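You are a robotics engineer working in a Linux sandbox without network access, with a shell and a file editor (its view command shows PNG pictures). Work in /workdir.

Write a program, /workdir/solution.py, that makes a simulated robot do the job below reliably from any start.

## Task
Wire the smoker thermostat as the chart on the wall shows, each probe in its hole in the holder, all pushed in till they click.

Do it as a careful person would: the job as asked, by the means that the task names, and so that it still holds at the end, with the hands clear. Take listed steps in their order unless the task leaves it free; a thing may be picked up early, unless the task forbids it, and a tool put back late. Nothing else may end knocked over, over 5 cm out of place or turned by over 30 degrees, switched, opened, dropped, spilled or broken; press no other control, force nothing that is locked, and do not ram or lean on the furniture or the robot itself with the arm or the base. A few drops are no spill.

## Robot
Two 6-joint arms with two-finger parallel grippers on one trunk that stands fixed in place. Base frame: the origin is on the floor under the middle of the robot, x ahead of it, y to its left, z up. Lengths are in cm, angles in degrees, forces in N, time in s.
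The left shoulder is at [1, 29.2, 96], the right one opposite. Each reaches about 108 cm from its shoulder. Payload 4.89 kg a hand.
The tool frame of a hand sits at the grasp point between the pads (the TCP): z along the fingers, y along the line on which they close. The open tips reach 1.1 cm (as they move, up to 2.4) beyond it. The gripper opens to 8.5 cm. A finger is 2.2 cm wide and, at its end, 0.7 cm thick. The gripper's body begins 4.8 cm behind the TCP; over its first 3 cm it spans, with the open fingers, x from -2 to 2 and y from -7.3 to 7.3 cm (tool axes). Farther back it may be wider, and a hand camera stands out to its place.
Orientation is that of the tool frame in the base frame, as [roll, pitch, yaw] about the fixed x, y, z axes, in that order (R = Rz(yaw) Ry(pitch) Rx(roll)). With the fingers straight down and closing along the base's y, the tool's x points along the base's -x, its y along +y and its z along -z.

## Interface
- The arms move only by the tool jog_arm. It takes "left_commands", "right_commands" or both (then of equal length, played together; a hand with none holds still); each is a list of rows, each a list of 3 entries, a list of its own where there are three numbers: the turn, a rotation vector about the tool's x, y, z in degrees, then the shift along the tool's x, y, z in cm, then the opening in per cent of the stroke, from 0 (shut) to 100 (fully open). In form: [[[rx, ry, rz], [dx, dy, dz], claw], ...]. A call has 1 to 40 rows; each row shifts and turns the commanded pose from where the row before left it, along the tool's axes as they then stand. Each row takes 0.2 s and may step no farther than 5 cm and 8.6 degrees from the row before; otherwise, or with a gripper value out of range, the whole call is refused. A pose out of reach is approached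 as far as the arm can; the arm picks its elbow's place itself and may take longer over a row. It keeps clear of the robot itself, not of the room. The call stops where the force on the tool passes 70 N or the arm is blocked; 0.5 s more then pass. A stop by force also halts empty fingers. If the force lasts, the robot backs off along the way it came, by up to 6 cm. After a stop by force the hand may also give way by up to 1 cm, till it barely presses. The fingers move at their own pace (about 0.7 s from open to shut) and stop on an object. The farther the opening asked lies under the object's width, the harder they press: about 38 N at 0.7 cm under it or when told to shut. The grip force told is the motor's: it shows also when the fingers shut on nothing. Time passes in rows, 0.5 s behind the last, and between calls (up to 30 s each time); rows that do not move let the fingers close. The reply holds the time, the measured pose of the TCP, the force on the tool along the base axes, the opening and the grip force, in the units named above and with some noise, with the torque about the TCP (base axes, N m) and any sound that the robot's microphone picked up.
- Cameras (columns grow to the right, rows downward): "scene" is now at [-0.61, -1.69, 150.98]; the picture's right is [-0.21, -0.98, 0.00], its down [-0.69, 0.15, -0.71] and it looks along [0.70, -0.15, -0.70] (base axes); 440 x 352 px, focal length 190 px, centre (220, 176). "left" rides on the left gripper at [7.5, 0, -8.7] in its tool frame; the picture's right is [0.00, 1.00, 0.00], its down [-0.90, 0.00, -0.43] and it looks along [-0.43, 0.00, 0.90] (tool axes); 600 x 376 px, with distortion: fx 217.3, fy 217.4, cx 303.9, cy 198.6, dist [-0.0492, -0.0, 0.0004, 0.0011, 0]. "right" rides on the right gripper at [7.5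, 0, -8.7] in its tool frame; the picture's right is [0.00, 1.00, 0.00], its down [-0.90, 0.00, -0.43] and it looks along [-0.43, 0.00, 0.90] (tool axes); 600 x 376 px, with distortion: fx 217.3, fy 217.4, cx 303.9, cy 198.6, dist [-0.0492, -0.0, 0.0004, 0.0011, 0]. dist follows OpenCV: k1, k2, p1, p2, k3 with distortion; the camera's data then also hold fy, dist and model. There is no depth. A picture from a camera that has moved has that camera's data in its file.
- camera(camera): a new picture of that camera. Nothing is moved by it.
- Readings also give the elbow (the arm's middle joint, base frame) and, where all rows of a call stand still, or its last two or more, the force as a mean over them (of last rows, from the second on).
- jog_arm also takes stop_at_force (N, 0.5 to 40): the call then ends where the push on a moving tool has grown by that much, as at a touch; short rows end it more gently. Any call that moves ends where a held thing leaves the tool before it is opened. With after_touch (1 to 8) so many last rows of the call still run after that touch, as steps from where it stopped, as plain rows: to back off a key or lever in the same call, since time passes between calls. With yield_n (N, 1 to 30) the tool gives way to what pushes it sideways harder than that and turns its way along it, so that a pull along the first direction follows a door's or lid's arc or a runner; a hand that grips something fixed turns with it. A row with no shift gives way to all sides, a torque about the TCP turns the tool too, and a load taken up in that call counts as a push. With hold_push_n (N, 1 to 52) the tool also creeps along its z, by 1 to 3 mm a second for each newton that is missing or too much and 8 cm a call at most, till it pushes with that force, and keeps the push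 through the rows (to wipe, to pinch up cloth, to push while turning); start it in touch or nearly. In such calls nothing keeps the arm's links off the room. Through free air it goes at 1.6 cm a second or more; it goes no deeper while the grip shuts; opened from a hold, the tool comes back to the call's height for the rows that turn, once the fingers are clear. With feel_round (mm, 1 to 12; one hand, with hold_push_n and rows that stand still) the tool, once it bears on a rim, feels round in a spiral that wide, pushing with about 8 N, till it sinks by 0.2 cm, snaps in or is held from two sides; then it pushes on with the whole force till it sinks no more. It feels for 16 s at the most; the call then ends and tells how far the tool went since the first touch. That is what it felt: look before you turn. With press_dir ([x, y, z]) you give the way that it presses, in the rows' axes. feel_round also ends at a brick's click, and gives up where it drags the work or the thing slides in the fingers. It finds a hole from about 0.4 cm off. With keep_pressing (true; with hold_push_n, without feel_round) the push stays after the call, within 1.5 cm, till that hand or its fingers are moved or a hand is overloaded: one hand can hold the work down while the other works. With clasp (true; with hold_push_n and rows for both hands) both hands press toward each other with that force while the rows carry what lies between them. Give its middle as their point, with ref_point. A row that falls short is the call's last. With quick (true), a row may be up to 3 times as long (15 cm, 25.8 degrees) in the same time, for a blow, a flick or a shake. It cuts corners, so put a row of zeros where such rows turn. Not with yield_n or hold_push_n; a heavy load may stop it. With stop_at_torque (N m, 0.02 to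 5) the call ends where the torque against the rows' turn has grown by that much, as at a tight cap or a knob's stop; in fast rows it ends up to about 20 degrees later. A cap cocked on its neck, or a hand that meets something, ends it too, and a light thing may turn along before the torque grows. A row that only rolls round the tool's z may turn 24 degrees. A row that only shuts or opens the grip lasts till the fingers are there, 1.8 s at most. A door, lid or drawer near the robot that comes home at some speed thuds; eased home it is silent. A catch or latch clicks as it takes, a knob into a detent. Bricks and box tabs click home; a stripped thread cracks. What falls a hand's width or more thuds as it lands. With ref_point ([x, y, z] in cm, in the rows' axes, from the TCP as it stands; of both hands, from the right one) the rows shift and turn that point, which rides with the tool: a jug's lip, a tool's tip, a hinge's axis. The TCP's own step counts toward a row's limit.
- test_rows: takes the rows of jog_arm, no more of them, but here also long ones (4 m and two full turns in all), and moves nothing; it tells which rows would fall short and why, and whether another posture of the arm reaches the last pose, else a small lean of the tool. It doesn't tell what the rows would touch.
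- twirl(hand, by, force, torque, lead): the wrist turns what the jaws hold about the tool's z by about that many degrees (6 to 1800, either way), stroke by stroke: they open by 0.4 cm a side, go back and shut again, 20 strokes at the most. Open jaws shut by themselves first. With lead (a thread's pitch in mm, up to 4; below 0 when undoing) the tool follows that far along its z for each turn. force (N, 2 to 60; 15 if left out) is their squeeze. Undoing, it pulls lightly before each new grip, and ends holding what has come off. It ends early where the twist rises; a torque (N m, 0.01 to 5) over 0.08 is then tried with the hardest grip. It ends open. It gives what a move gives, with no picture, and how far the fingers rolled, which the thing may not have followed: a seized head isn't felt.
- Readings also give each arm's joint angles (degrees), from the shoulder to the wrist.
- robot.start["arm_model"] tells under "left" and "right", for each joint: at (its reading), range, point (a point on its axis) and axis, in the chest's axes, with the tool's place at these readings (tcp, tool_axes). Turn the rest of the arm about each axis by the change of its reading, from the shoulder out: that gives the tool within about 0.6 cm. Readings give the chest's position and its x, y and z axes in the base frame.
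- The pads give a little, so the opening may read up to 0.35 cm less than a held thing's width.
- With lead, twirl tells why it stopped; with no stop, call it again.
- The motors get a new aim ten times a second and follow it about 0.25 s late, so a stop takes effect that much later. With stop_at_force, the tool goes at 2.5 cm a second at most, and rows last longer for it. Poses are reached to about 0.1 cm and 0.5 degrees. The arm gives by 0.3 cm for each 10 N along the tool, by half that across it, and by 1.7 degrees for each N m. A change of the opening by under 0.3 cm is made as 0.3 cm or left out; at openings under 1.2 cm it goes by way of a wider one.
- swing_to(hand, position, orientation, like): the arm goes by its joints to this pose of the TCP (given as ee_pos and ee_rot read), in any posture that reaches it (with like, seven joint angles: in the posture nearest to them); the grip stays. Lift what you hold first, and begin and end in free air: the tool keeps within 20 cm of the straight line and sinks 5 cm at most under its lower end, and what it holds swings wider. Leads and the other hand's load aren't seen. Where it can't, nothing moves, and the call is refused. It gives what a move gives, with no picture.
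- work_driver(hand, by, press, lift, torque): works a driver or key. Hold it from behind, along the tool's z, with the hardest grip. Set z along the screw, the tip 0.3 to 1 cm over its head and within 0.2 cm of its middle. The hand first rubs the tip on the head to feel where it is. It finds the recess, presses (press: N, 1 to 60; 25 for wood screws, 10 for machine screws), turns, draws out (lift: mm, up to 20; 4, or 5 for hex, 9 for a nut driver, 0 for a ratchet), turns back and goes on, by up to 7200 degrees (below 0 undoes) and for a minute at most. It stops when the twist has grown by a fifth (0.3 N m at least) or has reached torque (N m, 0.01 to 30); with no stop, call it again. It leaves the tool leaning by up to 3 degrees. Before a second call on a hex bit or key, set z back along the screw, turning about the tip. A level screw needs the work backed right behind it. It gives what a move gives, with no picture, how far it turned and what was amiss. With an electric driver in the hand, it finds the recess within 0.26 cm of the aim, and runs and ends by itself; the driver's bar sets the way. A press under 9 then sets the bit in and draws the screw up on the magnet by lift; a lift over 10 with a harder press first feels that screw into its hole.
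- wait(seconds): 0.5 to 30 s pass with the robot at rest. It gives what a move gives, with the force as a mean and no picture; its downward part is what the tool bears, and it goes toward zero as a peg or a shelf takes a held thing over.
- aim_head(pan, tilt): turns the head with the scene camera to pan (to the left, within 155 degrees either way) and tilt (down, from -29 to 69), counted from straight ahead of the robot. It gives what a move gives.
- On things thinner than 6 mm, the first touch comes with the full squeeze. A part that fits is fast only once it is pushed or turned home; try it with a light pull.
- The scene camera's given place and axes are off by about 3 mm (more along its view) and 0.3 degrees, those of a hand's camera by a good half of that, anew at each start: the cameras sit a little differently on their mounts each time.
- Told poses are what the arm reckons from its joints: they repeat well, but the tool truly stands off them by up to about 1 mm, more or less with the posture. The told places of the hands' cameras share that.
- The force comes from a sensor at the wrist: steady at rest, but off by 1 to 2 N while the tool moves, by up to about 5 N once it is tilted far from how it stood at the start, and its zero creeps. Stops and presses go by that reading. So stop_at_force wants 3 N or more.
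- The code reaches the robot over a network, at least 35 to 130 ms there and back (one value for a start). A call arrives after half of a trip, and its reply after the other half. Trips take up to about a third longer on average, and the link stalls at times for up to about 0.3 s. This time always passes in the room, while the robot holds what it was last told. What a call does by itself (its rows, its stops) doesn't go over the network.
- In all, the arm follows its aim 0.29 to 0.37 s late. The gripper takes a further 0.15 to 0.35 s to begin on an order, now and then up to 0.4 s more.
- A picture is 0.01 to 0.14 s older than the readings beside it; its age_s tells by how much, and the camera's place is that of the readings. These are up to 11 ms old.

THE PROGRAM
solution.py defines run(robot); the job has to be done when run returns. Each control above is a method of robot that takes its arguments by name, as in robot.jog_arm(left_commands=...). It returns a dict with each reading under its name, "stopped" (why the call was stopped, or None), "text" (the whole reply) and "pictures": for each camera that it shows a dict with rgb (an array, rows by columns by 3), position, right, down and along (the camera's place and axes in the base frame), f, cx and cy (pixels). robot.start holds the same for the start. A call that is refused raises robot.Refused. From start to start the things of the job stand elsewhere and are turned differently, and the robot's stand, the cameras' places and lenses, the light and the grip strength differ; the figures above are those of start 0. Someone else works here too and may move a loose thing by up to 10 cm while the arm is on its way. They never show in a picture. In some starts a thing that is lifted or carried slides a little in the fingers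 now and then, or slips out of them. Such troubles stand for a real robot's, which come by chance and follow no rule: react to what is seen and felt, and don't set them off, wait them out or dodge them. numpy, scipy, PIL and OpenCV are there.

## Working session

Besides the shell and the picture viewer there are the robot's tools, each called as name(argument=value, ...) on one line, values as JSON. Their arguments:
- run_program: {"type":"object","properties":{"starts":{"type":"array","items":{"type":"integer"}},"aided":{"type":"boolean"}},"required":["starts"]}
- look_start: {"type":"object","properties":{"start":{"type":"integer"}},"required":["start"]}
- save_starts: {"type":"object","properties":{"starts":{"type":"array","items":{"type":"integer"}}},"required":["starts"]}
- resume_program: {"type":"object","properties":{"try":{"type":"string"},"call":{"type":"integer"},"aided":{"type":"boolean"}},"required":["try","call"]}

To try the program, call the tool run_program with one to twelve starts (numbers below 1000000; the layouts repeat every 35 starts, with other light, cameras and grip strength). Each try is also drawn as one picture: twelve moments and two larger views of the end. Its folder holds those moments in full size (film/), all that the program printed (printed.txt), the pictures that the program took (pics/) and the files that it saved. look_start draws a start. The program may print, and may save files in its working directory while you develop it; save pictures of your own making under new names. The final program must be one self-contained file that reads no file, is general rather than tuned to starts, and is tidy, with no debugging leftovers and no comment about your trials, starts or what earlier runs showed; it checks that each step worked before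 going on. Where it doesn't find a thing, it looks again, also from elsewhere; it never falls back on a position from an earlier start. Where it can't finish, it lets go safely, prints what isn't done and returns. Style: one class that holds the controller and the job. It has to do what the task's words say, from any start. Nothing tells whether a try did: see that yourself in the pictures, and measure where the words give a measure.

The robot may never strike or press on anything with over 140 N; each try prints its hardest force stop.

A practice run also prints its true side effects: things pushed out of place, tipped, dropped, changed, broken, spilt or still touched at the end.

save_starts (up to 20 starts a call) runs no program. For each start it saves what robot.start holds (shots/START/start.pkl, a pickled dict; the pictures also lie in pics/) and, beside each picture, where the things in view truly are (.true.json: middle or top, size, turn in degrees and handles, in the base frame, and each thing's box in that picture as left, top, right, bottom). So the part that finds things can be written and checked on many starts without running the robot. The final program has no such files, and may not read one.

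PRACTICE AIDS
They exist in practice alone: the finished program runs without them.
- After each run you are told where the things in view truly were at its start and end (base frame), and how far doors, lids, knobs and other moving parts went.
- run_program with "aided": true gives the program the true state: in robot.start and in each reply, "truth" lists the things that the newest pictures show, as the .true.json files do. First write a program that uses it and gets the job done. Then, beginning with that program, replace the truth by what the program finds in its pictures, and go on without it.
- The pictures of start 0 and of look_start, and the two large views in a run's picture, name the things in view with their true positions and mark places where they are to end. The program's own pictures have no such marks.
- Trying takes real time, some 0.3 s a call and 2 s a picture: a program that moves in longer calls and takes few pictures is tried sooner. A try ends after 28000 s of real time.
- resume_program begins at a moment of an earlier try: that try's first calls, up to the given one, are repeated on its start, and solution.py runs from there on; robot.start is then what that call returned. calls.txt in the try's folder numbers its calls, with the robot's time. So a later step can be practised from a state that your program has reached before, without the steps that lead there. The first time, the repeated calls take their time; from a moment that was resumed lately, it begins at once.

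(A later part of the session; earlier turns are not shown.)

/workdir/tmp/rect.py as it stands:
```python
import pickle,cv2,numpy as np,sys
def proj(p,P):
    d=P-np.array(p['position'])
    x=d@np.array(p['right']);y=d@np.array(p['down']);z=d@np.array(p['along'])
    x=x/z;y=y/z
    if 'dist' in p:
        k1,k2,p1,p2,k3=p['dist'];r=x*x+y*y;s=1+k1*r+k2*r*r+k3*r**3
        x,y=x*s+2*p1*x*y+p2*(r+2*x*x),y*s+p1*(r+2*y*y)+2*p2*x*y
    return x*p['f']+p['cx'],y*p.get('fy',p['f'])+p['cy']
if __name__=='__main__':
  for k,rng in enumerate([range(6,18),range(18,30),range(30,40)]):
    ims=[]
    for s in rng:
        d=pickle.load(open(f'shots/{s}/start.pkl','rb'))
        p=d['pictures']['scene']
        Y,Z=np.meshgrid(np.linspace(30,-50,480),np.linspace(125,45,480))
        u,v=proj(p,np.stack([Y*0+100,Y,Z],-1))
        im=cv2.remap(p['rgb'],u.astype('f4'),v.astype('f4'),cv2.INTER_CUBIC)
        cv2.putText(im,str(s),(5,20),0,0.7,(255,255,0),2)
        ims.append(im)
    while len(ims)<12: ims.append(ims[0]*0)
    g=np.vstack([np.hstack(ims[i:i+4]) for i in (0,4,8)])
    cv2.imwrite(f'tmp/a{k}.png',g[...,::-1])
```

View /workdir/tmp/a0.png

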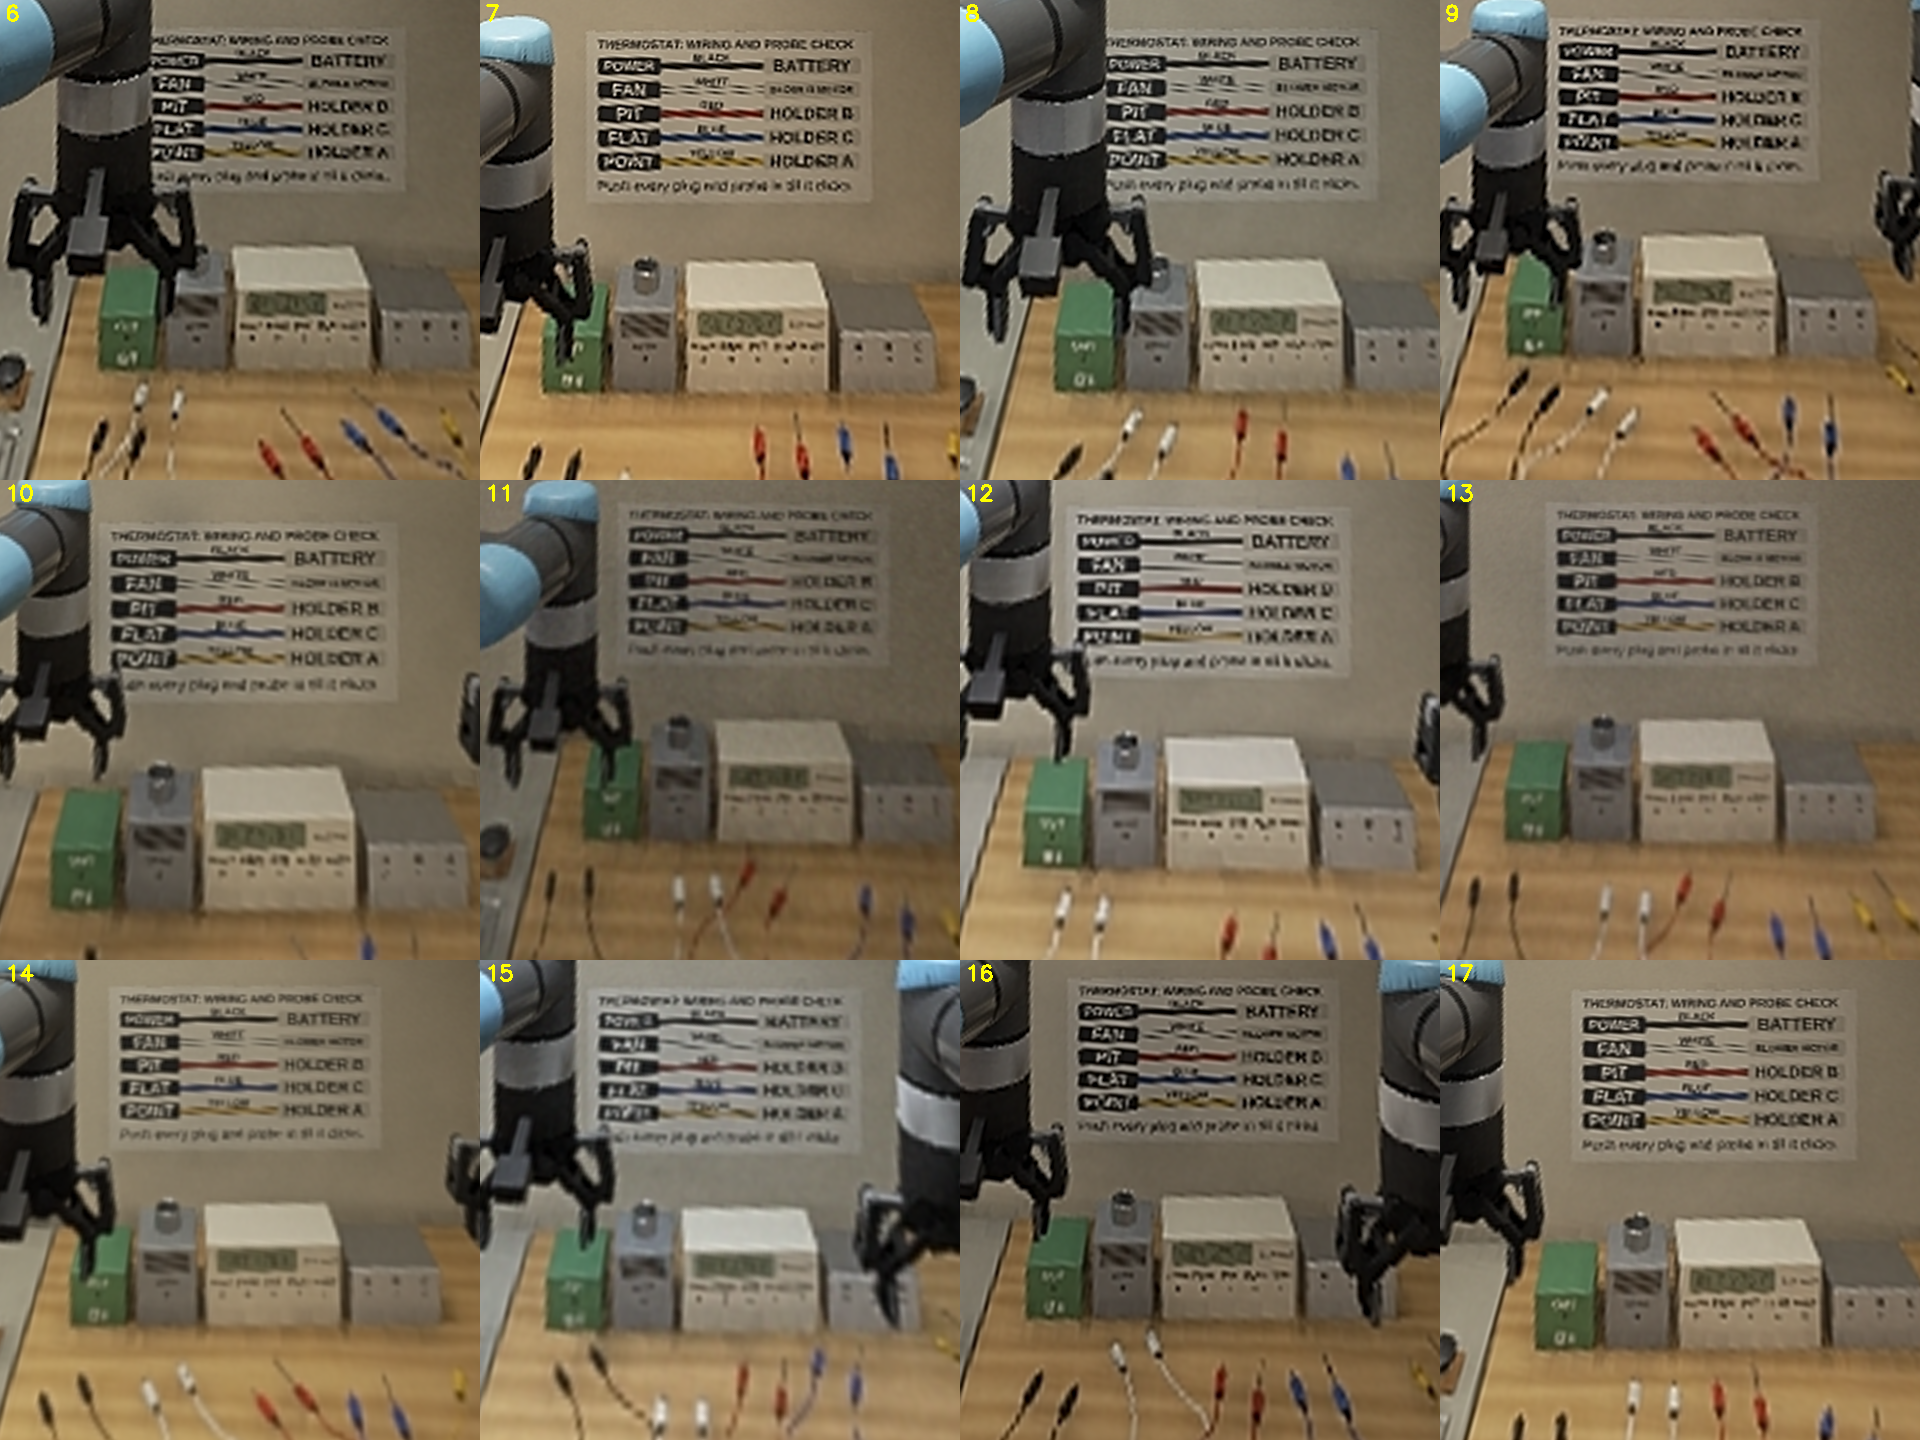

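View /workdir/tmp/a1.png

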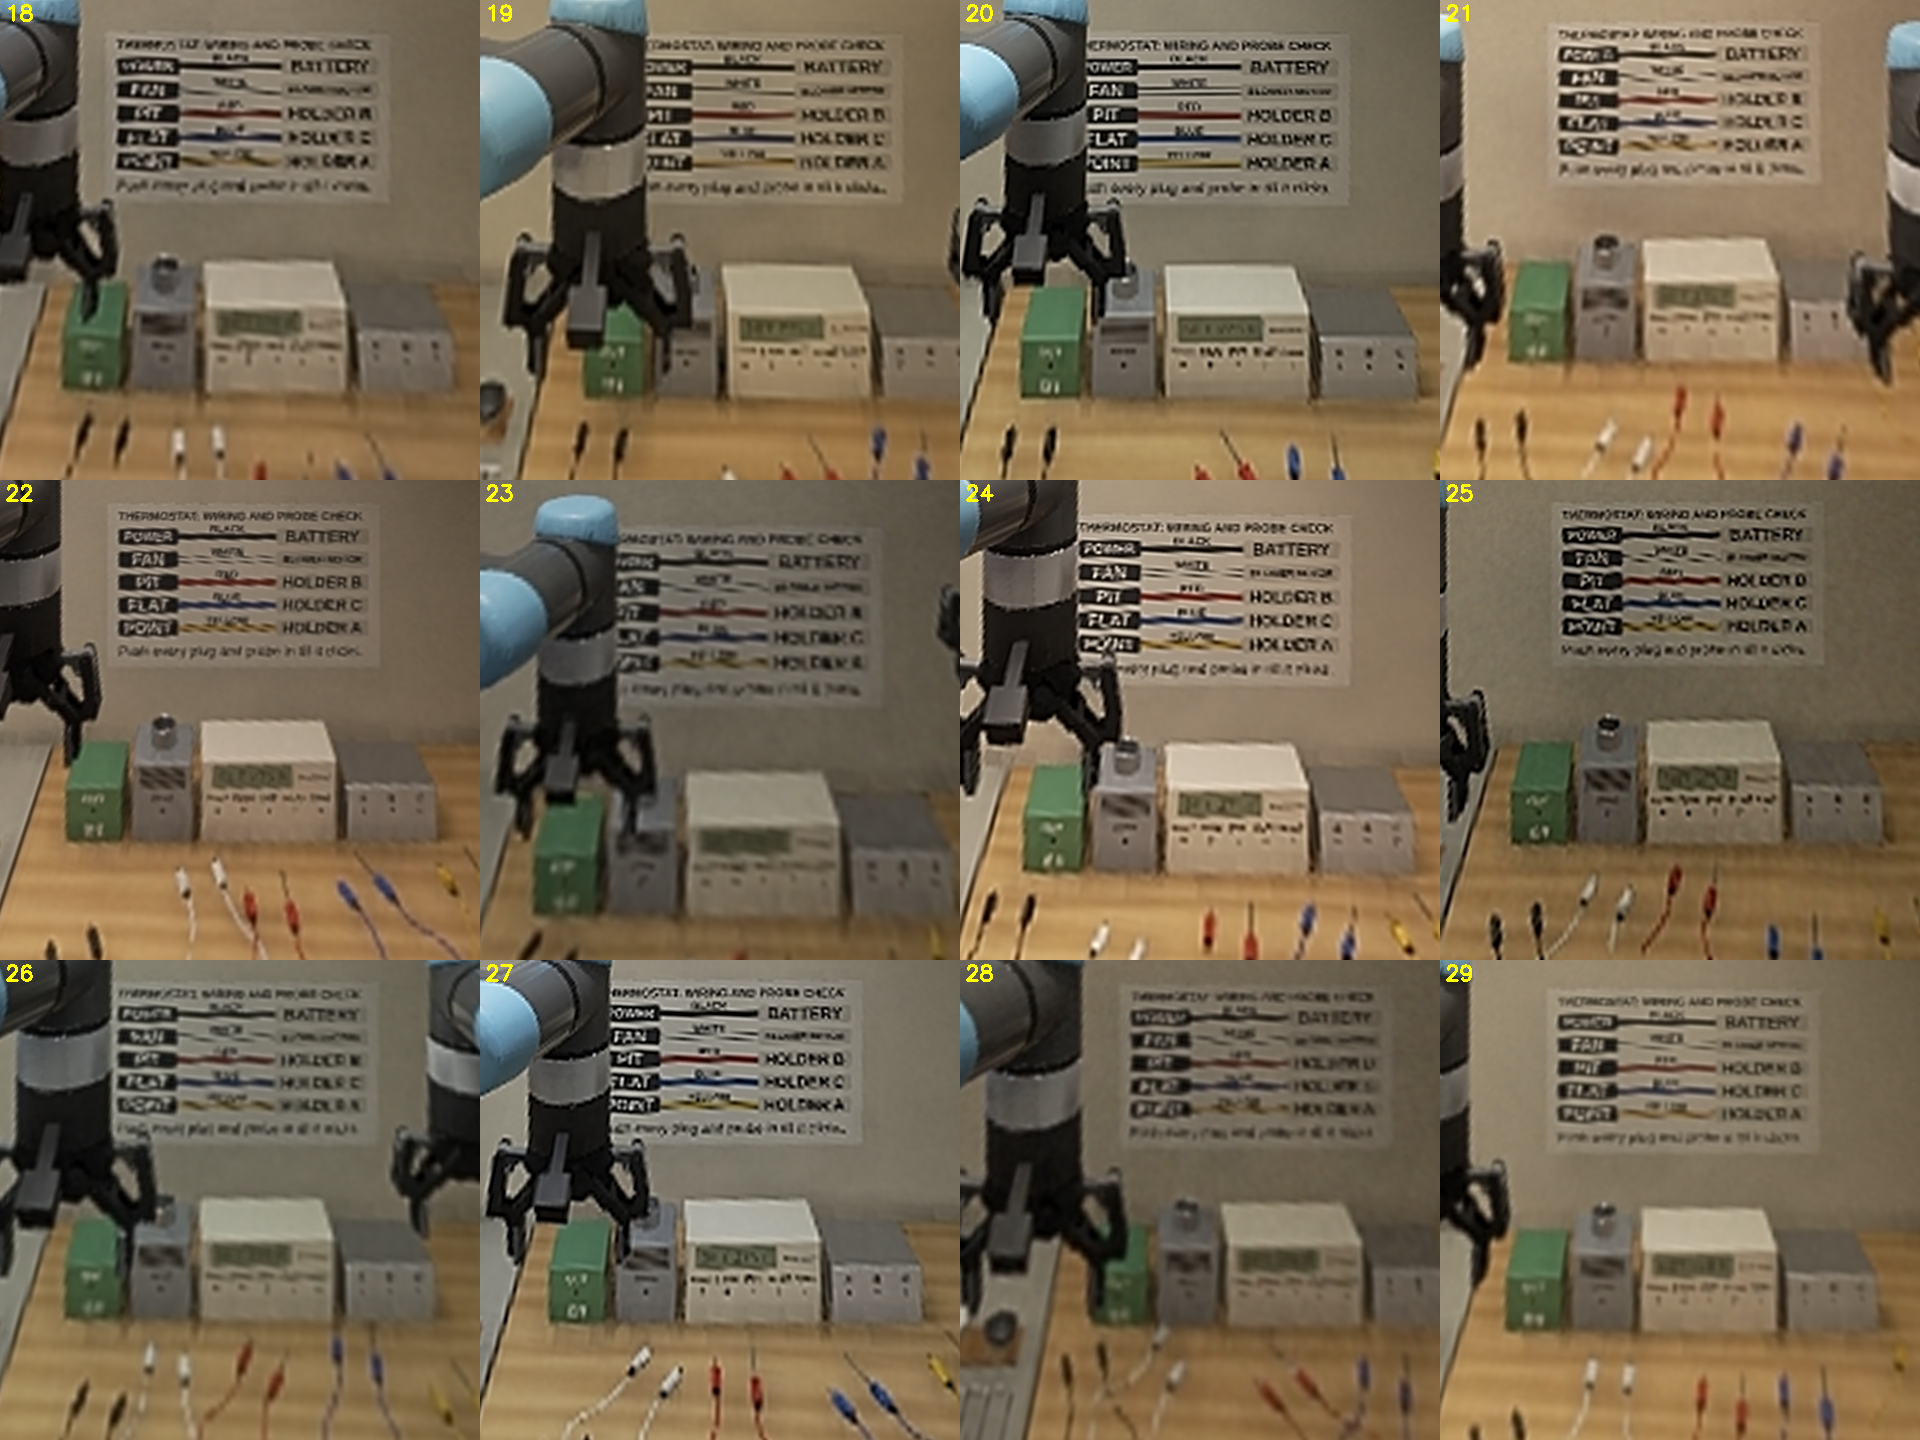

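```bash
cd /workdir; cat > tmp/top.py <<'E'
import pickle,cv2,numpy as np,sys
sys.path.insert(0,'tmp')
from rect import proj
ims=[]
for s,c in ((3,'scene'),(3,'left'),(3,'right')):
    d=pickle.load(open(f'shots/{s}/start.pkl','rb'))
    p=d['pictures'][c]
    Y,X=np.meshgrid(np.arange(35,-70,-1/6),np.arange(115,50,-1/6))
    u,v=proj(p,np.stack([X,Y,X*0+74],-1))
    im=cv2.remap(p['rgb'],u.astype('f4'),v.astype('f4'),cv2.INTER_CUBIC)
    for x in range(60,115,10):
        cv2.line(im,(0,(115-x)*6),(630,(115-x)*6),(0,255,255),1);cv2.putText(im,str(x),(0,(115-x)*6),0,0.4,(255,255,0))
    for y in range(-60,35,10):
        cv2.line(im,((35-y)*6,0),((35-y)*6,400),(0,255,255),1);cv2.putText(im,str(y),((35-y)*6,385),0,0.4,(255,255,0))
    ims.append(im)
cv2.imwrite('tmp/a.png',np.hstack(ims)[...,::-1])
E
python3 tmp/top.py; python3 - <<'E'
import pickle
for s in range(36):
    d=pickle.load(open(f'/workdir/shots/{s}/start.pkl','rb'))
    p=d['pictures']
    print(s,d['left_ee_pos'],d['right_ee_pos'],d['head pan, tilt'],p['scene']['f'],p['left']['f'],p['right']['f'],d['chest position'][2])
E
```

```text
0 [55.43, 8.23, 104.79] [46.02, -32.09, 111.76] [-12.0, 44.5] 190.0 217.3 217.3 96.01
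1 [55.0, 10.94, 106.89] [44.23, -34.42, 109.66] [-11.6, 43.8] 174.4 217.3 217.3 96.01
2 [54.93, 11.43, 107.43] [52.88, -39.43, 110.96] [-10.7, 37.0] 209.1 217.3 217.3 96.01
3 [59.46, 15.73, 110.77] [49.73, -25.87, 114.58] [-5.2, 42.9] 205.4 217.3 217.3 96.02
4 [54.0, 15.05, 109.75] [49.62, -26.08, 108.52] [-11.4, 44.4] 180.4 217.3 217.3 95.99
5 [55.15, 9.76, 110.17] [43.46, -35.36, 114.25] [-11.8, 44.4] 202.5 217.3 217.3 96.02
6 [47.15, 4.98, 115.38] [63.85, -46.49, 104.75] [-10.8, 41.7] 200.4 217.3 217.3 96.01
7 [54.59, 12.85, 104.57] [45.73, -32.44, 106.03] [-14.4, 45.9] 224.2 217.3 217.3 96.0
8 [47.21, 4.94, 112.54] [42.18, -36.92, 107.19] [-15.3, 46.1] 212.8 217.3 217.3 96.0
9 [60.27, 10.46, 104.73] [61.56, -35.1, 106.91] [-10.3, 42.0] 184.0 217.3 217.3 96.0
10 [61.28, 11.9, 105.61] [46.58, -31.13, 113.58] [-12.5, 46.0] 200.1 217.3 217.3 96.0
11 [61.04, 9.6, 104.9] [45.13, -38.9, 114.23] [-11.3, 41.8] 195.5 217.3 217.3 95.98
12 [54.79, 11.69, 112.1] [47.24, -30.07, 112.03] [-3.7, 36.7] 188.0 217.3 217.3 96.0
13 [63.62, 18.81, 105.77] [50.34, -35.35, 111.78] [-10.6, 44.3] 224.6 217.3 217.3 96.01
14 [54.57, 12.97, 108.99] [59.8, -35.05, 108.1] [-8.7, 46.2] 227.0 217.3 217.3 96.0
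15 [55.06, 10.49, 112.16] [50.15, -25.08, 109.85] [-10.8, 42.4] 175.4 217.3 217.3 96.0
16 [57.89, 13.33, 110.09] [49.94, -25.43, 109.13] [-12.8, 35.7] 206.7 217.3 217.3 95.99
17 [54.43, 13.37, 107.63] [41.54, -37.63, 115.28] [-13.8, 50.9] 215.9 217.3 217.3 96.01
18 [54.65, 12.47, 108.26] [51.75, -35.6, 111.82] [-7.7, 44.4] 164.6 217.3 217.3 95.99
19 [47.17, 4.95, 111.08] [52.01, -32.8, 110.22] [-3.0, 34.9] 195.5 217.3 217.3 96.0
20 [55.39, 8.5, 108.65] [61.01, -40.2, 108.62] [0.8, 39.9] 220.0 217.3 217.3 96.01
21 [53.43, 17.01, 105.57] [52.85, -28.9, 104.51] [-10.6, 42.2] 171.7 217.3 217.3 96.02
22 [54.43, 13.41, 111.59] [44.87, -33.56, 111.75] [-17.0, 47.9] 226.1 217.3 217.3 95.98
23 [55.59, 6.96, 104.8] [64.45, -38.45, 113.39] [-11.2, 46.6] 166.9 217.3 217.3 96.01
24 [46.76, 8.33, 114.84] [60.44, -40.16, 106.61] [-10.1, 50.6] 191.9 217.3 217.3 96.01
25 [52.92, 18.33, 108.98] [44.18, -34.53, 113.99] [-15.3, 37.8] 205.5 217.3 217.3 96.0
26 [46.76, 7.68, 115.25] [60.63, -30.67, 108.14] [-13.0, 43.1] 176.8 217.3 217.3 96.02
27 [55.47, 7.79, 110.17] [45.58, -32.71, 114.71] [-8.2, 36.8] 216.4 217.3 217.3 96.01
28 [46.94, 6.82, 112.76] [49.46, -35.23, 107.16] [-13.9, 41.6] 175.0 217.3 217.3 96.03
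29 [53.6, 16.43, 109.94] [49.23, -35.26, 112.12] [-8.8, 42.7] 200.9 217.3 217.3 95.99
30 [53.67, 16.18, 110.67] [56.0, -39.81, 110.4] [1.0, 32.5] 200.2 217.3 217.3 96.0
31 [55.42, 8.44, 112.31] [45.58, -32.58, 108.02] [-4.5, 34.3] 166.2 217.3 217.3 95.99
32 [54.74, 12.03, 114.42] [49.28, -33.1, 110.06] [1.3, 36.0] 226.1 217.3 217.3 96.01
33 [55.25, 9.41, 110.32] [47.13, -30.35, 106.42] [-7.8, 45.2] 203.7 217.3 217.3 95.99
34 [53.86, 15.49, 107.48] [50.09, -25.15, 107.35] [0.0, 39.5] 211.9 217.3 217.3 96.0
35 [54.69, 12.34, 113.26] [53.49, -31.61, 104.62] [-4.2, 34.4] 176.5 217.3 217.3 96.0
```

View /workdir/tmp/a.png

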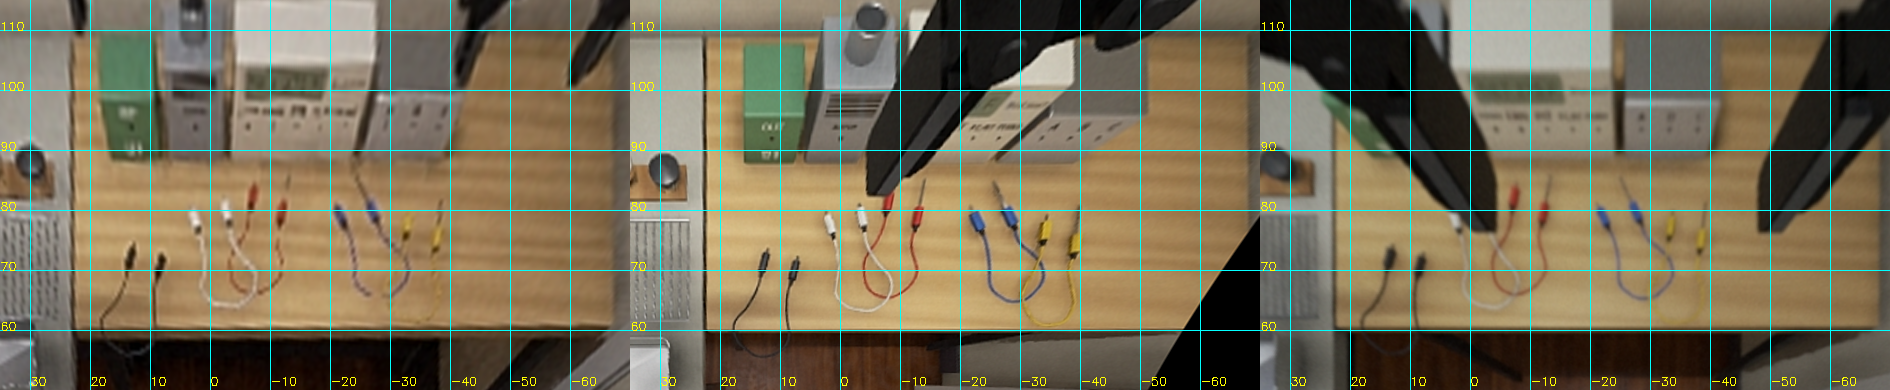

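```bash
cd /workdir; cat > tmp/base.py <<'E'
import numpy as np, cv2, pickle, time
from scipy.spatial.transform import Rotation as Rot

def rpy(a): return Rot.from_euler('xyz',a,degrees=True).as_matrix()
def tool(yaw=0,tilt=0,roll=0):
    # heading yaw, fingers leaning forward by tilt
    return (Rot.from_euler('z',yaw,degrees=True)*Rot.from_euler('x',roll,degrees=True)*Rot.from_euler('y',180-tilt,degrees=True)).as_matrix()
class Bot:
    def __init__(s,robot):
        s.r=robot; s.last=robot.start; s.claw={'left':100,'right':100}; s.n=0
    def pose(s,h):
        return np.array(s.last[h+'_ee_pos']),rpy(s.last[h+'_ee_rot'])
    def rows(s,h,p,R,step=4.0,ang=7.5,claw=None):
        p0,R0=s.pose(h)
        if claw is not None: s.claw[h]=claw
        rv=Rot.from_matrix(R0.T@R).as_rotvec(degrees=True)
        n=int(max(1,np.ceil(np.linalg.norm(p-p0)/step),np.ceil(np.linalg.norm(rv)/ang)))
        out=[];Rc=R0
        for i in range(n):
            out.append([(rv/n).tolist(),(Rc.T@(p-p0)/n).tolist(),s.claw[h]])
            Rc=Rc@Rot.from_rotvec(rv/n,degrees=True).as_matrix()
        return out
    def jog(s,h,rows,**k):
        s.last=s.r.jog_arm(**{h+'_commands':rows},**k); return s.last
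    def move(s,h,p,R,step=4.0,claw=None,**k):
        p=np.array(p,float)
        s.jog(h,s.rows(h,p,R,step,claw=claw),**k)
        q,Q=s.pose(h)
        print(h,'move',p.round(2),'err',(q-p).round(2),np.round(Rot.from_matrix(Q@R.T).as_rotvec(degrees=True),2),s.last['stopped'],s.last[h+'_contact_force'],s.last[h+'_joint angles'],s.last['clock'])
    def snap(s,c,name):
        r=s.r.camera(camera=c); p=r['pictures'][c]
        pickle.dump({k:v for k,v in r.items()},open(f'{name}.pkl','wb'))
        return p
E
cat tmp/base.py - > solution.py <<'E'
def run(robot):
    b=Bot(robot)
    t=time.time()
    b.move('left',[70,5,92],tool(0,20))
    print(b.last['text']); print(b.last.keys(), b.last['pictures'].keys(), time.time()-t)
    b.snap('left','a0')
    for i,y in enumerate([12,2,-8]):
        b.move('left',[83,y,81],tool(0,20))
        b.snap('left',f'a{i+1}')
    b.move('left',[75,5,82],tool(0,20))
    b.move('left',[70,10.5,78],tool(0,20))
    b.snap('left','a4')
    b.snap('scene','s0')
    b.move('left',[65,20,100],tool(0,20))
    b.move('right',[70,-30,92],tool(0,20))
    b.snap('right','b0')
    for i,y in enumerate([-31,-15]):
        b.move('right',[83,y,81],tool(0,20))
        b.snap('right',f'b{i+1}')
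    b.move('right',[79,-24,80],tool(0,0))
    b.snap('right','b3')
    b.move('right',[76,-36,80],tool(0,0))
    b.snap('right','b4')
    b.move('right',[80,-10,100],tool(0,0))
    b.move('right',[85,-10,105],tool(0,55))
    b.snap('right','b5')
    r=robot.camera(camera='scene'); print(r['text'], r.keys())
E
```

```text
(no output)
```

run_program(starts=[3])

```text
start 3: the program ran to its end; ended at 25 s after 27 calls; force stops 0; side effects: none; picture: runs/004_start3/film.png
truly, at the start (base frame, cm): black lead middle [61.6, 12.9, 74.1]; black plug middle [71.4, 12.9, 74.7], turned -105.0 degrees; black plug middle [70.1, 8.0, 74.7], turned -105.0 degrees; white lead middle [69.0, -3.1, 74.4]; white plug middle [77.6, 2.1, 74.7], turned -74.0 degrees; white plug middle [78.7, -3.1, 74.7], turned -79.0 degrees; red lead middle [71.2, -8.0, 74.3]; red plug middle [81.5, -7.5, 74.7], turned -101.0 degrees; red probe middle [80.8, -12.6, 74.7], turned -101.0 degrees; blue lead middle [70.2, -28.4, 74.3]; blue plug middle [78.3, -22.0, 74.7], turned -65.0 degrees; blue probe middle [80.7, -26.5, 74.7], turned -65.0 degrees; yellow lead middle [66.4, -34.1, 74.4]; yellow plug middle [76.6, -33.1, 74.7], turned -99.0 degrees; yellow probe middle [76.3, -38.3, 74.7], turned -97.0 degrees; drip pan middle [53.2, 35.2, 76.1], turned 0.0 degrees
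truly, at the end (base frame, cm): black lead middle [61.6, 12.9, 74.1]; black plug middle [71.4, 12.9, 74.7], turned -105.0 degrees; black plug middle [70.1, 8.0, 74.7], turned -105.0 degrees; white lead middle [69.0, -3.1, 74.4]; white plug middle [78.7, -3.1, 74.7], turned -79.0 degrees; red lead middle [71.2, -8.0, 74.3]; red plug middle [81.5, -7.5, 74.7], turned -101.0 degrees; red probe middle [80.8, -12.6, 74.7], turned -101.0 degrees; blue lead middle [70.2, -28.4, 74.3]; blue plug middle [78.3, -22.0, 74.7], turned -65.0 degrees; blue probe middle [80.7, -26.5, 74.7], turned -65.0 degrees; yellow lead middle [66.4, -34.1, 74.4]; drip pan middle [53.2, 35.2, 76.1], turned 0.0 degrees; chimney cap middle [84.7, 28.5, 76.6], turned -90.0 degrees; cooking grate middle [70.3, 38.2, 75.9], turned -90.0 degrees; lid thermometer middle [84.7, 35.2, 76.7], turned -90.0 degrees
: [190.0, -150.0]
chest position: [-0.0, 0.0, 96.02]
chest axes: [[1.0, -0.0001, 0.0001], [0.0001, 1.0, 0.0], [-0.0001, 0.0, 1.0]]
head pan, tilt: [-5.2, 42.9]
dict_keys(['stopped', 'text', 'clock', 'left_ee_pos', 'left_ee_rot', 'left_contact_force', 'left_ft_torque', 'left_opening', 'left_grasp_force', 'left_joint angles', 'left_elbow', 'right_ee_pos', 'right_ee_rot', 'right_contact_force', 'right_ft_torque', 'right_opening', 'right_grasp_force', 'right_joint angles', 'right_elbow', "left joints allow a turn about the tool's z of", 'chest position', 'chest axes', 'head pan, tilt', 'pictures']) dict_keys([]) 1.0800986289978027
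left move [83. 12. 81.] err [ 0.17 -0.07  0.07] [-0.28  0.   -0.3 ] None [-0.1, -0.4, 0.6] [13.2, 50.1, 0.0, 75.5, 145.2, 94.1, 12.3] 3.7
left move [83.  2. 81.] err [-0.04  0.   -0.13] [ 0.28 -0.   -0.1 ] None [-0.3, 0.0, 0.7] [20.6, 55.5, 0.0, 64.7, 138.9, 97.2, 19.2] 5.0
left move [83. -8. 81.] err [ 0.   -0.03  0.11] [-0.09 -0.3   0.07] None [-0.2, -0.5, 0.5] [27.0, 63.2, 0.0, 48.5, 130.0, 98.9, 25.6] 6.3
left move [75.  5. 82.] err [ 0.01  0.04 -0.02] [-0.09 -0.1  -0.23] None [0.0, -0.1, 0.4] [20.4, 44.7, 0.0, 84.4, 148.1, 96.8, 19.1] 7.8
left move [70.  10.5 78. ] err [ 0.   -0.02  0.  ] [ 0.  -0.1  0.4] None [0.3, -0.4, 0.5] [17.5, 41.7, 0.0, 98.9, 159.8, 96.0, 16.8] 9.0
left move [ 65.  20. 100.] err [ 0.09  0.07 -0.06] [-0.09  0.3  -0.23] None [0.0, -0.3, 0.1] [9.2, 12.9, 0.0, 104.4, 136.9, 92.9, 8.5] 11.1
right move [ 70. -30.  92.] err [-0.07  0.04  0.02] [-0.09  0.4   0.07] None [-0.6, 0.2, 0.3] [-1.4, 21.1, 0.0, 107.1, 147.8, 89.6, -1.4] 13.4
right move [ 83. -31.  81.] err [ 0.15 -0.1   0.14] [ 0.  -0.4  0. ] None [-0.2, 0.7, 0.5] [-2.1, 44.3, 0.0, 87.5, 152.0, 89.2, -2.0] 15.1
right move [ 83. -15.  81.] err [-0.04  0.01 -0.05] [ 0.   0.1 -0.1] None [0.2, -0.1, -0.1] [11.0, 48.7, 0.0, 78.4, 146.6, 93.8, 10.4] 16.7
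right move [ 79. -24.  80.] err [ 0.02  0.   -0.03] [ 0.1 -0.1 -0.1] None [-0.1, 0.1, -0.1] [3.6, 46.6, 0.0, 75.9, 122.6, 89.9, 3.6] 18.2
right move [ 76. -36.  80.] err [ 0.08 -0.03  0.  ] [ 0.3 -0.2 -0.1] None [0.0, 0.3, -0.3] [-6.2, 41.0, 0.0, 86.5, 127.7, 89.7, -6.2] 19.7
right move [ 80. -10. 100.] err [-0.05  0.15 -0.11] [-0.6  0.3 -0.1] None [0.3, -0.4, -0.1] [14.1, 46.0, 0.0, 46.1, 91.5, 90.5, 14.2] 22.2
right move [ 85. -10. 105.] err [-0.03 -0.08  0.03] [ 0.4  -0.3   0.57] None [-0.7, 0.5, 0.3] [16.7, 37.1, 0.0, 82.1, 173.5, 103.0, 9.7] 24.6
taken dict_keys(['stopped', 'text', 'taken', 'pictures'])
```

```bash
cd /workdir; ls runs/004_start3 runs/004_start3/*/; head -30 runs/004_start3/printed.txt; head -c 1500 runs/004_start3/calls.txt; cat > tmp/mont.py <<'E'
import cv2,sys,numpy as np
out=sys.argv[1]; cols=int(sys.argv[2]); sc=float(sys.argv[3])
ims=[]
for f in sys.argv[4:]:
    im=cv2.imread(f); im=cv2.resize(im,None,fx=sc,fy=sc,interpolation=cv2.INTER_CUBIC if sc>1 else cv2.INTER_AREA)
    cv2.putText(im,f.split('/')[-1][:-4],(5,18),0,0.6,(0,255,255),1); ims.append(im)
h=max(i.shape[0] for i in ims);w=max(i.shape[1] for i in ims)
ims=[cv2.copyMakeBorder(i,0,h-i.shape[0],0,w-i.shape[1],0) for i in ims]
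while len(ims)%cols: ims.append(ims[0]*0)
cv2.imwrite(out,np.vstack([np.hstack(ims[i:i+cols]) for i in range(0,len(ims),cols)]))
E
python3 tmp/mont.py tmp/a.png 3 1 runs/004_start3/pics/*.png
```

```text
runs/004_start3:
a0.pkl
a1.pkl
a2.pkl
a3.pkl
a4.pkl
b0.pkl
b1.pkl
b2.pkl
b3.pkl
b4.pkl
b5.pkl
calls.txt
film
film.png
pics
printed.txt
s0.pkl
solution.py

runs/004_start3/film/:
00_0s.png
01_5s.png
02_5s.png
03_9s.png
04_9s.png
05_15s.png
06_15s.png
07_22s.png
08_22s.png
09_25s.png
10_25s.png
11_25s.png

runs/004_start3/pics/:
000_left.json
000_left.png
000_right.json
000_right.png
000_scene.json
000_scene.png
002_left.json
002_left.png
004_left.json
004_left.png
007_left.json
007_left.png
009_left.json
009_left.png
012_left.json
012_left.png
013_scene.json
013_scene.png
016_right.json
016_right.png
019_right.json
019_right.png
021_right.json
021_right.png
023_right.json
023_right.png
025_right.json
025_right.png
029_right.json
029_right.png
030_scene.json
030_scene.png
left move [70.  5. 92.] err [-0.05  0.   -0.02] [0.28 0.3  0.3 ] None [0.0, -0.1, 0.8] [22.1, 32.2, 0.0, 89.0, 139.5, 97.6, 21.1] 2.0
clock: 2.0
left_ee_pos: [69.95, 5.0, 91.98]
left_ee_rot: [179.7, 19.7, -179.8]
left_contact_force: [0.0, -0.1, 0.8]
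left_ft_torque: [0.01, 0.05, 0.05]
left_opening: 8.51
left_grasp_force: 0.0
left_joint angles: [22.1, 32.2, 0.0, 89.0, 139.5, 97.6, 21.1]
left_elbow: [26.72, 32.8, 132.01]
right_ee_pos: [49.71, -25.86, 114.59]
right_ee_rot: [180.0, 0.1, -180.0]
right_contact_force: [-0.2, 0.1, 0.3]
right_ft_torque: [-0.02, -0.04, 0.0]
right_opening: 8.51
right_grasp_force: 0.2
right_joint angles: [3.6, -6.2, 0.0, 95.4, 89.3, 90.0, 3.6]
right_elbow: [1.41, -41.59, 138.28]
left joints allow a turn about the tool's z of: [190.0, -150.0]
chest position: [-0.0, 0.0, 96.02]
chest axes: [[1.0, -0.0001, 0.0001], [0.0001, 1.0, 0.0], [-0.0001, 0.0, 1.0]]
head pan, tilt: [-5.2, 42.9]
dict_keys(['stopped', 'text', 'clock', 'left_ee_pos', 'left_ee_rot', 'left_contact_force', 'left_ft_torque', 'left_opening', 'left_grasp_force', 'left_joint angles', 'left_elbow', 'right_ee_pos', 'right_ee_rot', 'right_contact_force', 'right_ft_torque', 'right_opening', 'right_grasp_force', 'right_joint angles', 'right_elbow', "left joints allow a turn about the tool's z of", 'chest position', 'chest axes', 'head pan, tilt', 'pictures']) dict_keys([]) 1.0800986289978027
left move [83. 12. 81.] err [ 0.17 -0.07  0.07] [-0.28  0.   -0.3 ] None [-0.1, -0.4, 0.6] [13.2, 50.1, 0.0, 75.5, 145.2, 94.1, 12.3] 3.7
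left move [83.  2. 81.] err [-0.04  0.   -0.13] [ 0.28 -0.   -0.1 ] None [-0.3, 0.0, 0.7] [20.6, 55.5, 0.0, 64.7, 138.9, 97.2, 19.2] 5.0
left move [83. -8. 81.] err [ 0.   -0.03  0.11] [-0.09 -0.3   0.07] None [-0.2, -0.5, 0.5] [27.0, 63.2, 0.0, 48.5, 130.0, 98.9, 25.6] 6.3
left move [75.  5. 82.] err [ 0.01  0.04 -0.02] [-0.09 -0.1  -0.23] None [0.0, -0.1, 0.4] [20.4, 44.7, 0.0, 84.4, 148.1, 96.8, 19.1] 7.8
left move [70.  10.5 78. ] err [ 0.   -0.02  0.  ] [ 0.  -0.1  0.4] None [0.3, -0.4, 0.5] [17.5, 41.7, 0.0, 98.9, 159.8, 96.0, 16.8] 9.0
left move [ 65.  20. 100.] err [ 0.09  0.07 -0.06] [-0.09  0.3  -0.23] None [0.0, -0.3, 0.1] [9.2, 12.9, 0.0, 104.4, 136.9, 92.9, 8.5] 11.1
right move [ 70. -30.  92.] err [-0.07  0.04  0.02] [-0.09  0.4   0.07] None [-0.6, 0.2, 0.3] [-1.4, 21.1, 0.0, 107.1, 147.8, 89.6, -1.4] 13.4
1 2.0 s jog_arm
2 2.1 s camera
3 3.7 s jog_arm
4 3.8 s camera
5 5.0 s jog_arm
6 5.0 s camera
7 6.3 s jog_arm
8 6.3 s camera
9 7.8 s jog_arm
10 9.0 s jog_arm
11 9.1 s camera
12 9.1 s camera
13 11.1 s jog_arm
14 13.4 s jog_arm
15 13.4 s camera
16 15.1 s jog_arm
17 15.1 s camera
18 16.7 s jog_arm
19 16.8 s camera
20 18.2 s jog_arm
21 18.2 s camera
22 19.7 s jog_arm
23 19.7 s camera
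24 22.2 s jog_arm
25 24.6 s jog_arm
26 24.6 s camera
27 24.6 s camera
```

View /workdir/tmp/a.png

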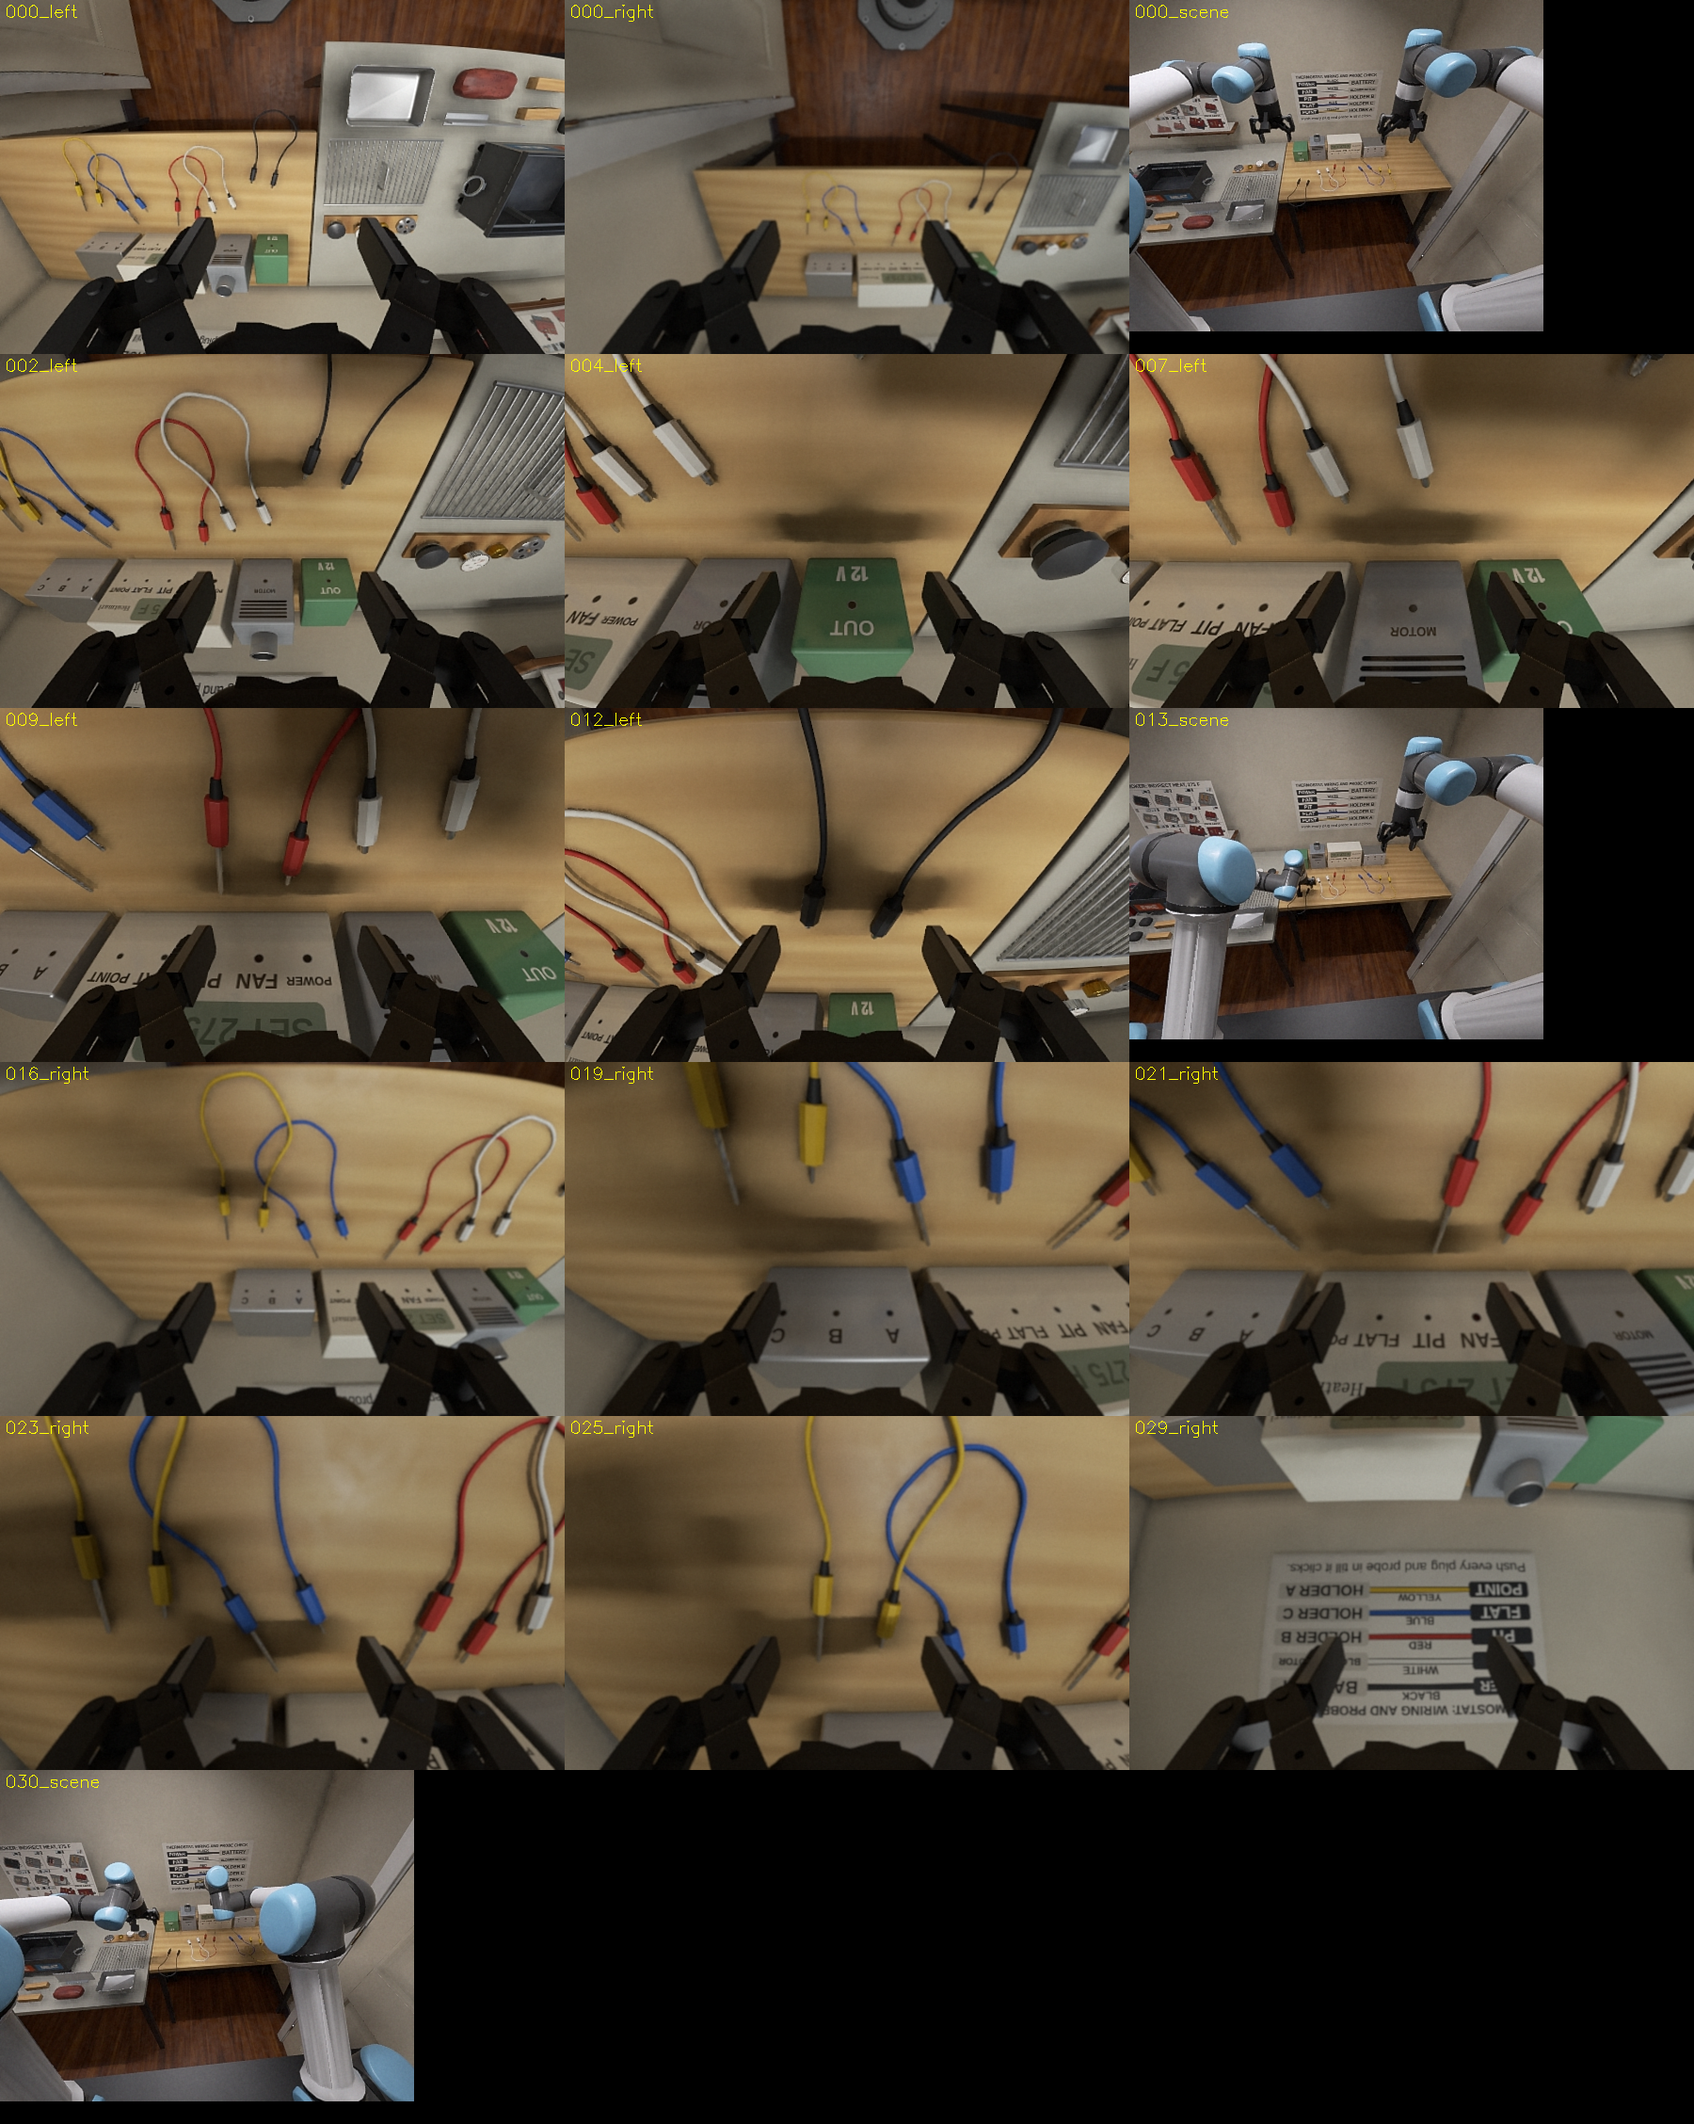

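```bash
cd /workdir; cat > tmp/geo.py <<'E'
import pickle,cv2,numpy as np,json
def proj(p,P):
    d=P-np.array(p['position'])
    x=d@np.array(p['right']);y=d@np.array(p['down']);z=d@np.array(p['along'])
    x=x/z;y=y/z
    if 'dist' in p:
        k1,k2,p1,p2,k3=p['dist'];r=x*x+y*y;s=1+k1*r+k2*r*r+k3*r**3
        bad=(r>5)|(z<0)
        x,y=x*s+2*p1*x*y+p2*(r+2*x*x),y*s+p1*(r+2*y*y)+2*p2*x*y
        x=np.where(bad,-99,x)
    return x*p['f']+p['cx'],y*p.get('fy',p['f'])+p['cy']
def ray(p,u,v):
    K=np.array([[p['f'],0,p['cx']],[0,p.get('fy',p['f']),p['cy']],[0,0,1.]])
    q=cv2.undistortPointsIter(np.array([[[u,v]]],float),K,np.array(p.get('dist',np.zeros(5)),float),None,None,(3,30,1e-9))[0,0]
    d=q[0]*np.array(p['right'])+q[1]*np.array(p['down'])+np.array(p['along'])
    return d/np.linalg.norm(d)
def load(f):
    p=json.load(open(f[:-4]+'.json')); p['rgb']=cv2.imread(f)[...,::-1].copy()
    for k in ('position','right','down','along'): p[k]=np.array(p[k])
    return p
def warp(p,o,a,b,w,h):
    U,V=np.meshgrid(np.arange(w),np.arange(h))
    P=np.array(o)+U[...,None]*np.array(a)+V[...,None]*np.array(b)
    u,v=proj(p,P)
    return cv2.remap(p['rgb'],u.astype('f4'),v.astype('f4'),cv2.INTER_CUBIC)
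E
cat > tmp/t.py <<'E'
import sys; sys.path.insert(0,'tmp')
from geo import *
ims=[]
for n in ['004_left','007_left','009_left','021_right','019_right']:
    p=load(f'runs/004_start3/pics/{n}.png')
    im=warp(p,[88,20,86],[0,-1/28,0],[0,0,-1/28],28*60,28*13)[28*3:].copy()
    for y in range(-40,20,2):
        cv2.line(im,((20-y)*28,0),((20-y)*28,10),(0,255,255),1);cv2.putText(im,str(y),((20-y)*28,22),0,0.4,(255,255,0))
    for z in range(74,83):
        cv2.line(im,(0,(83-z)*28),(10,(83-z)*28),(0,255,255),1);cv2.putText(im,str(z),(10,(83-z)*28),0,0.4,(255,255,0))
    ims.append(im)
cv2.imwrite('tmp/a.png',np.vstack(ims)[...,::-1])
E
python3 tmp/t.py
```

```text
(no output)
```

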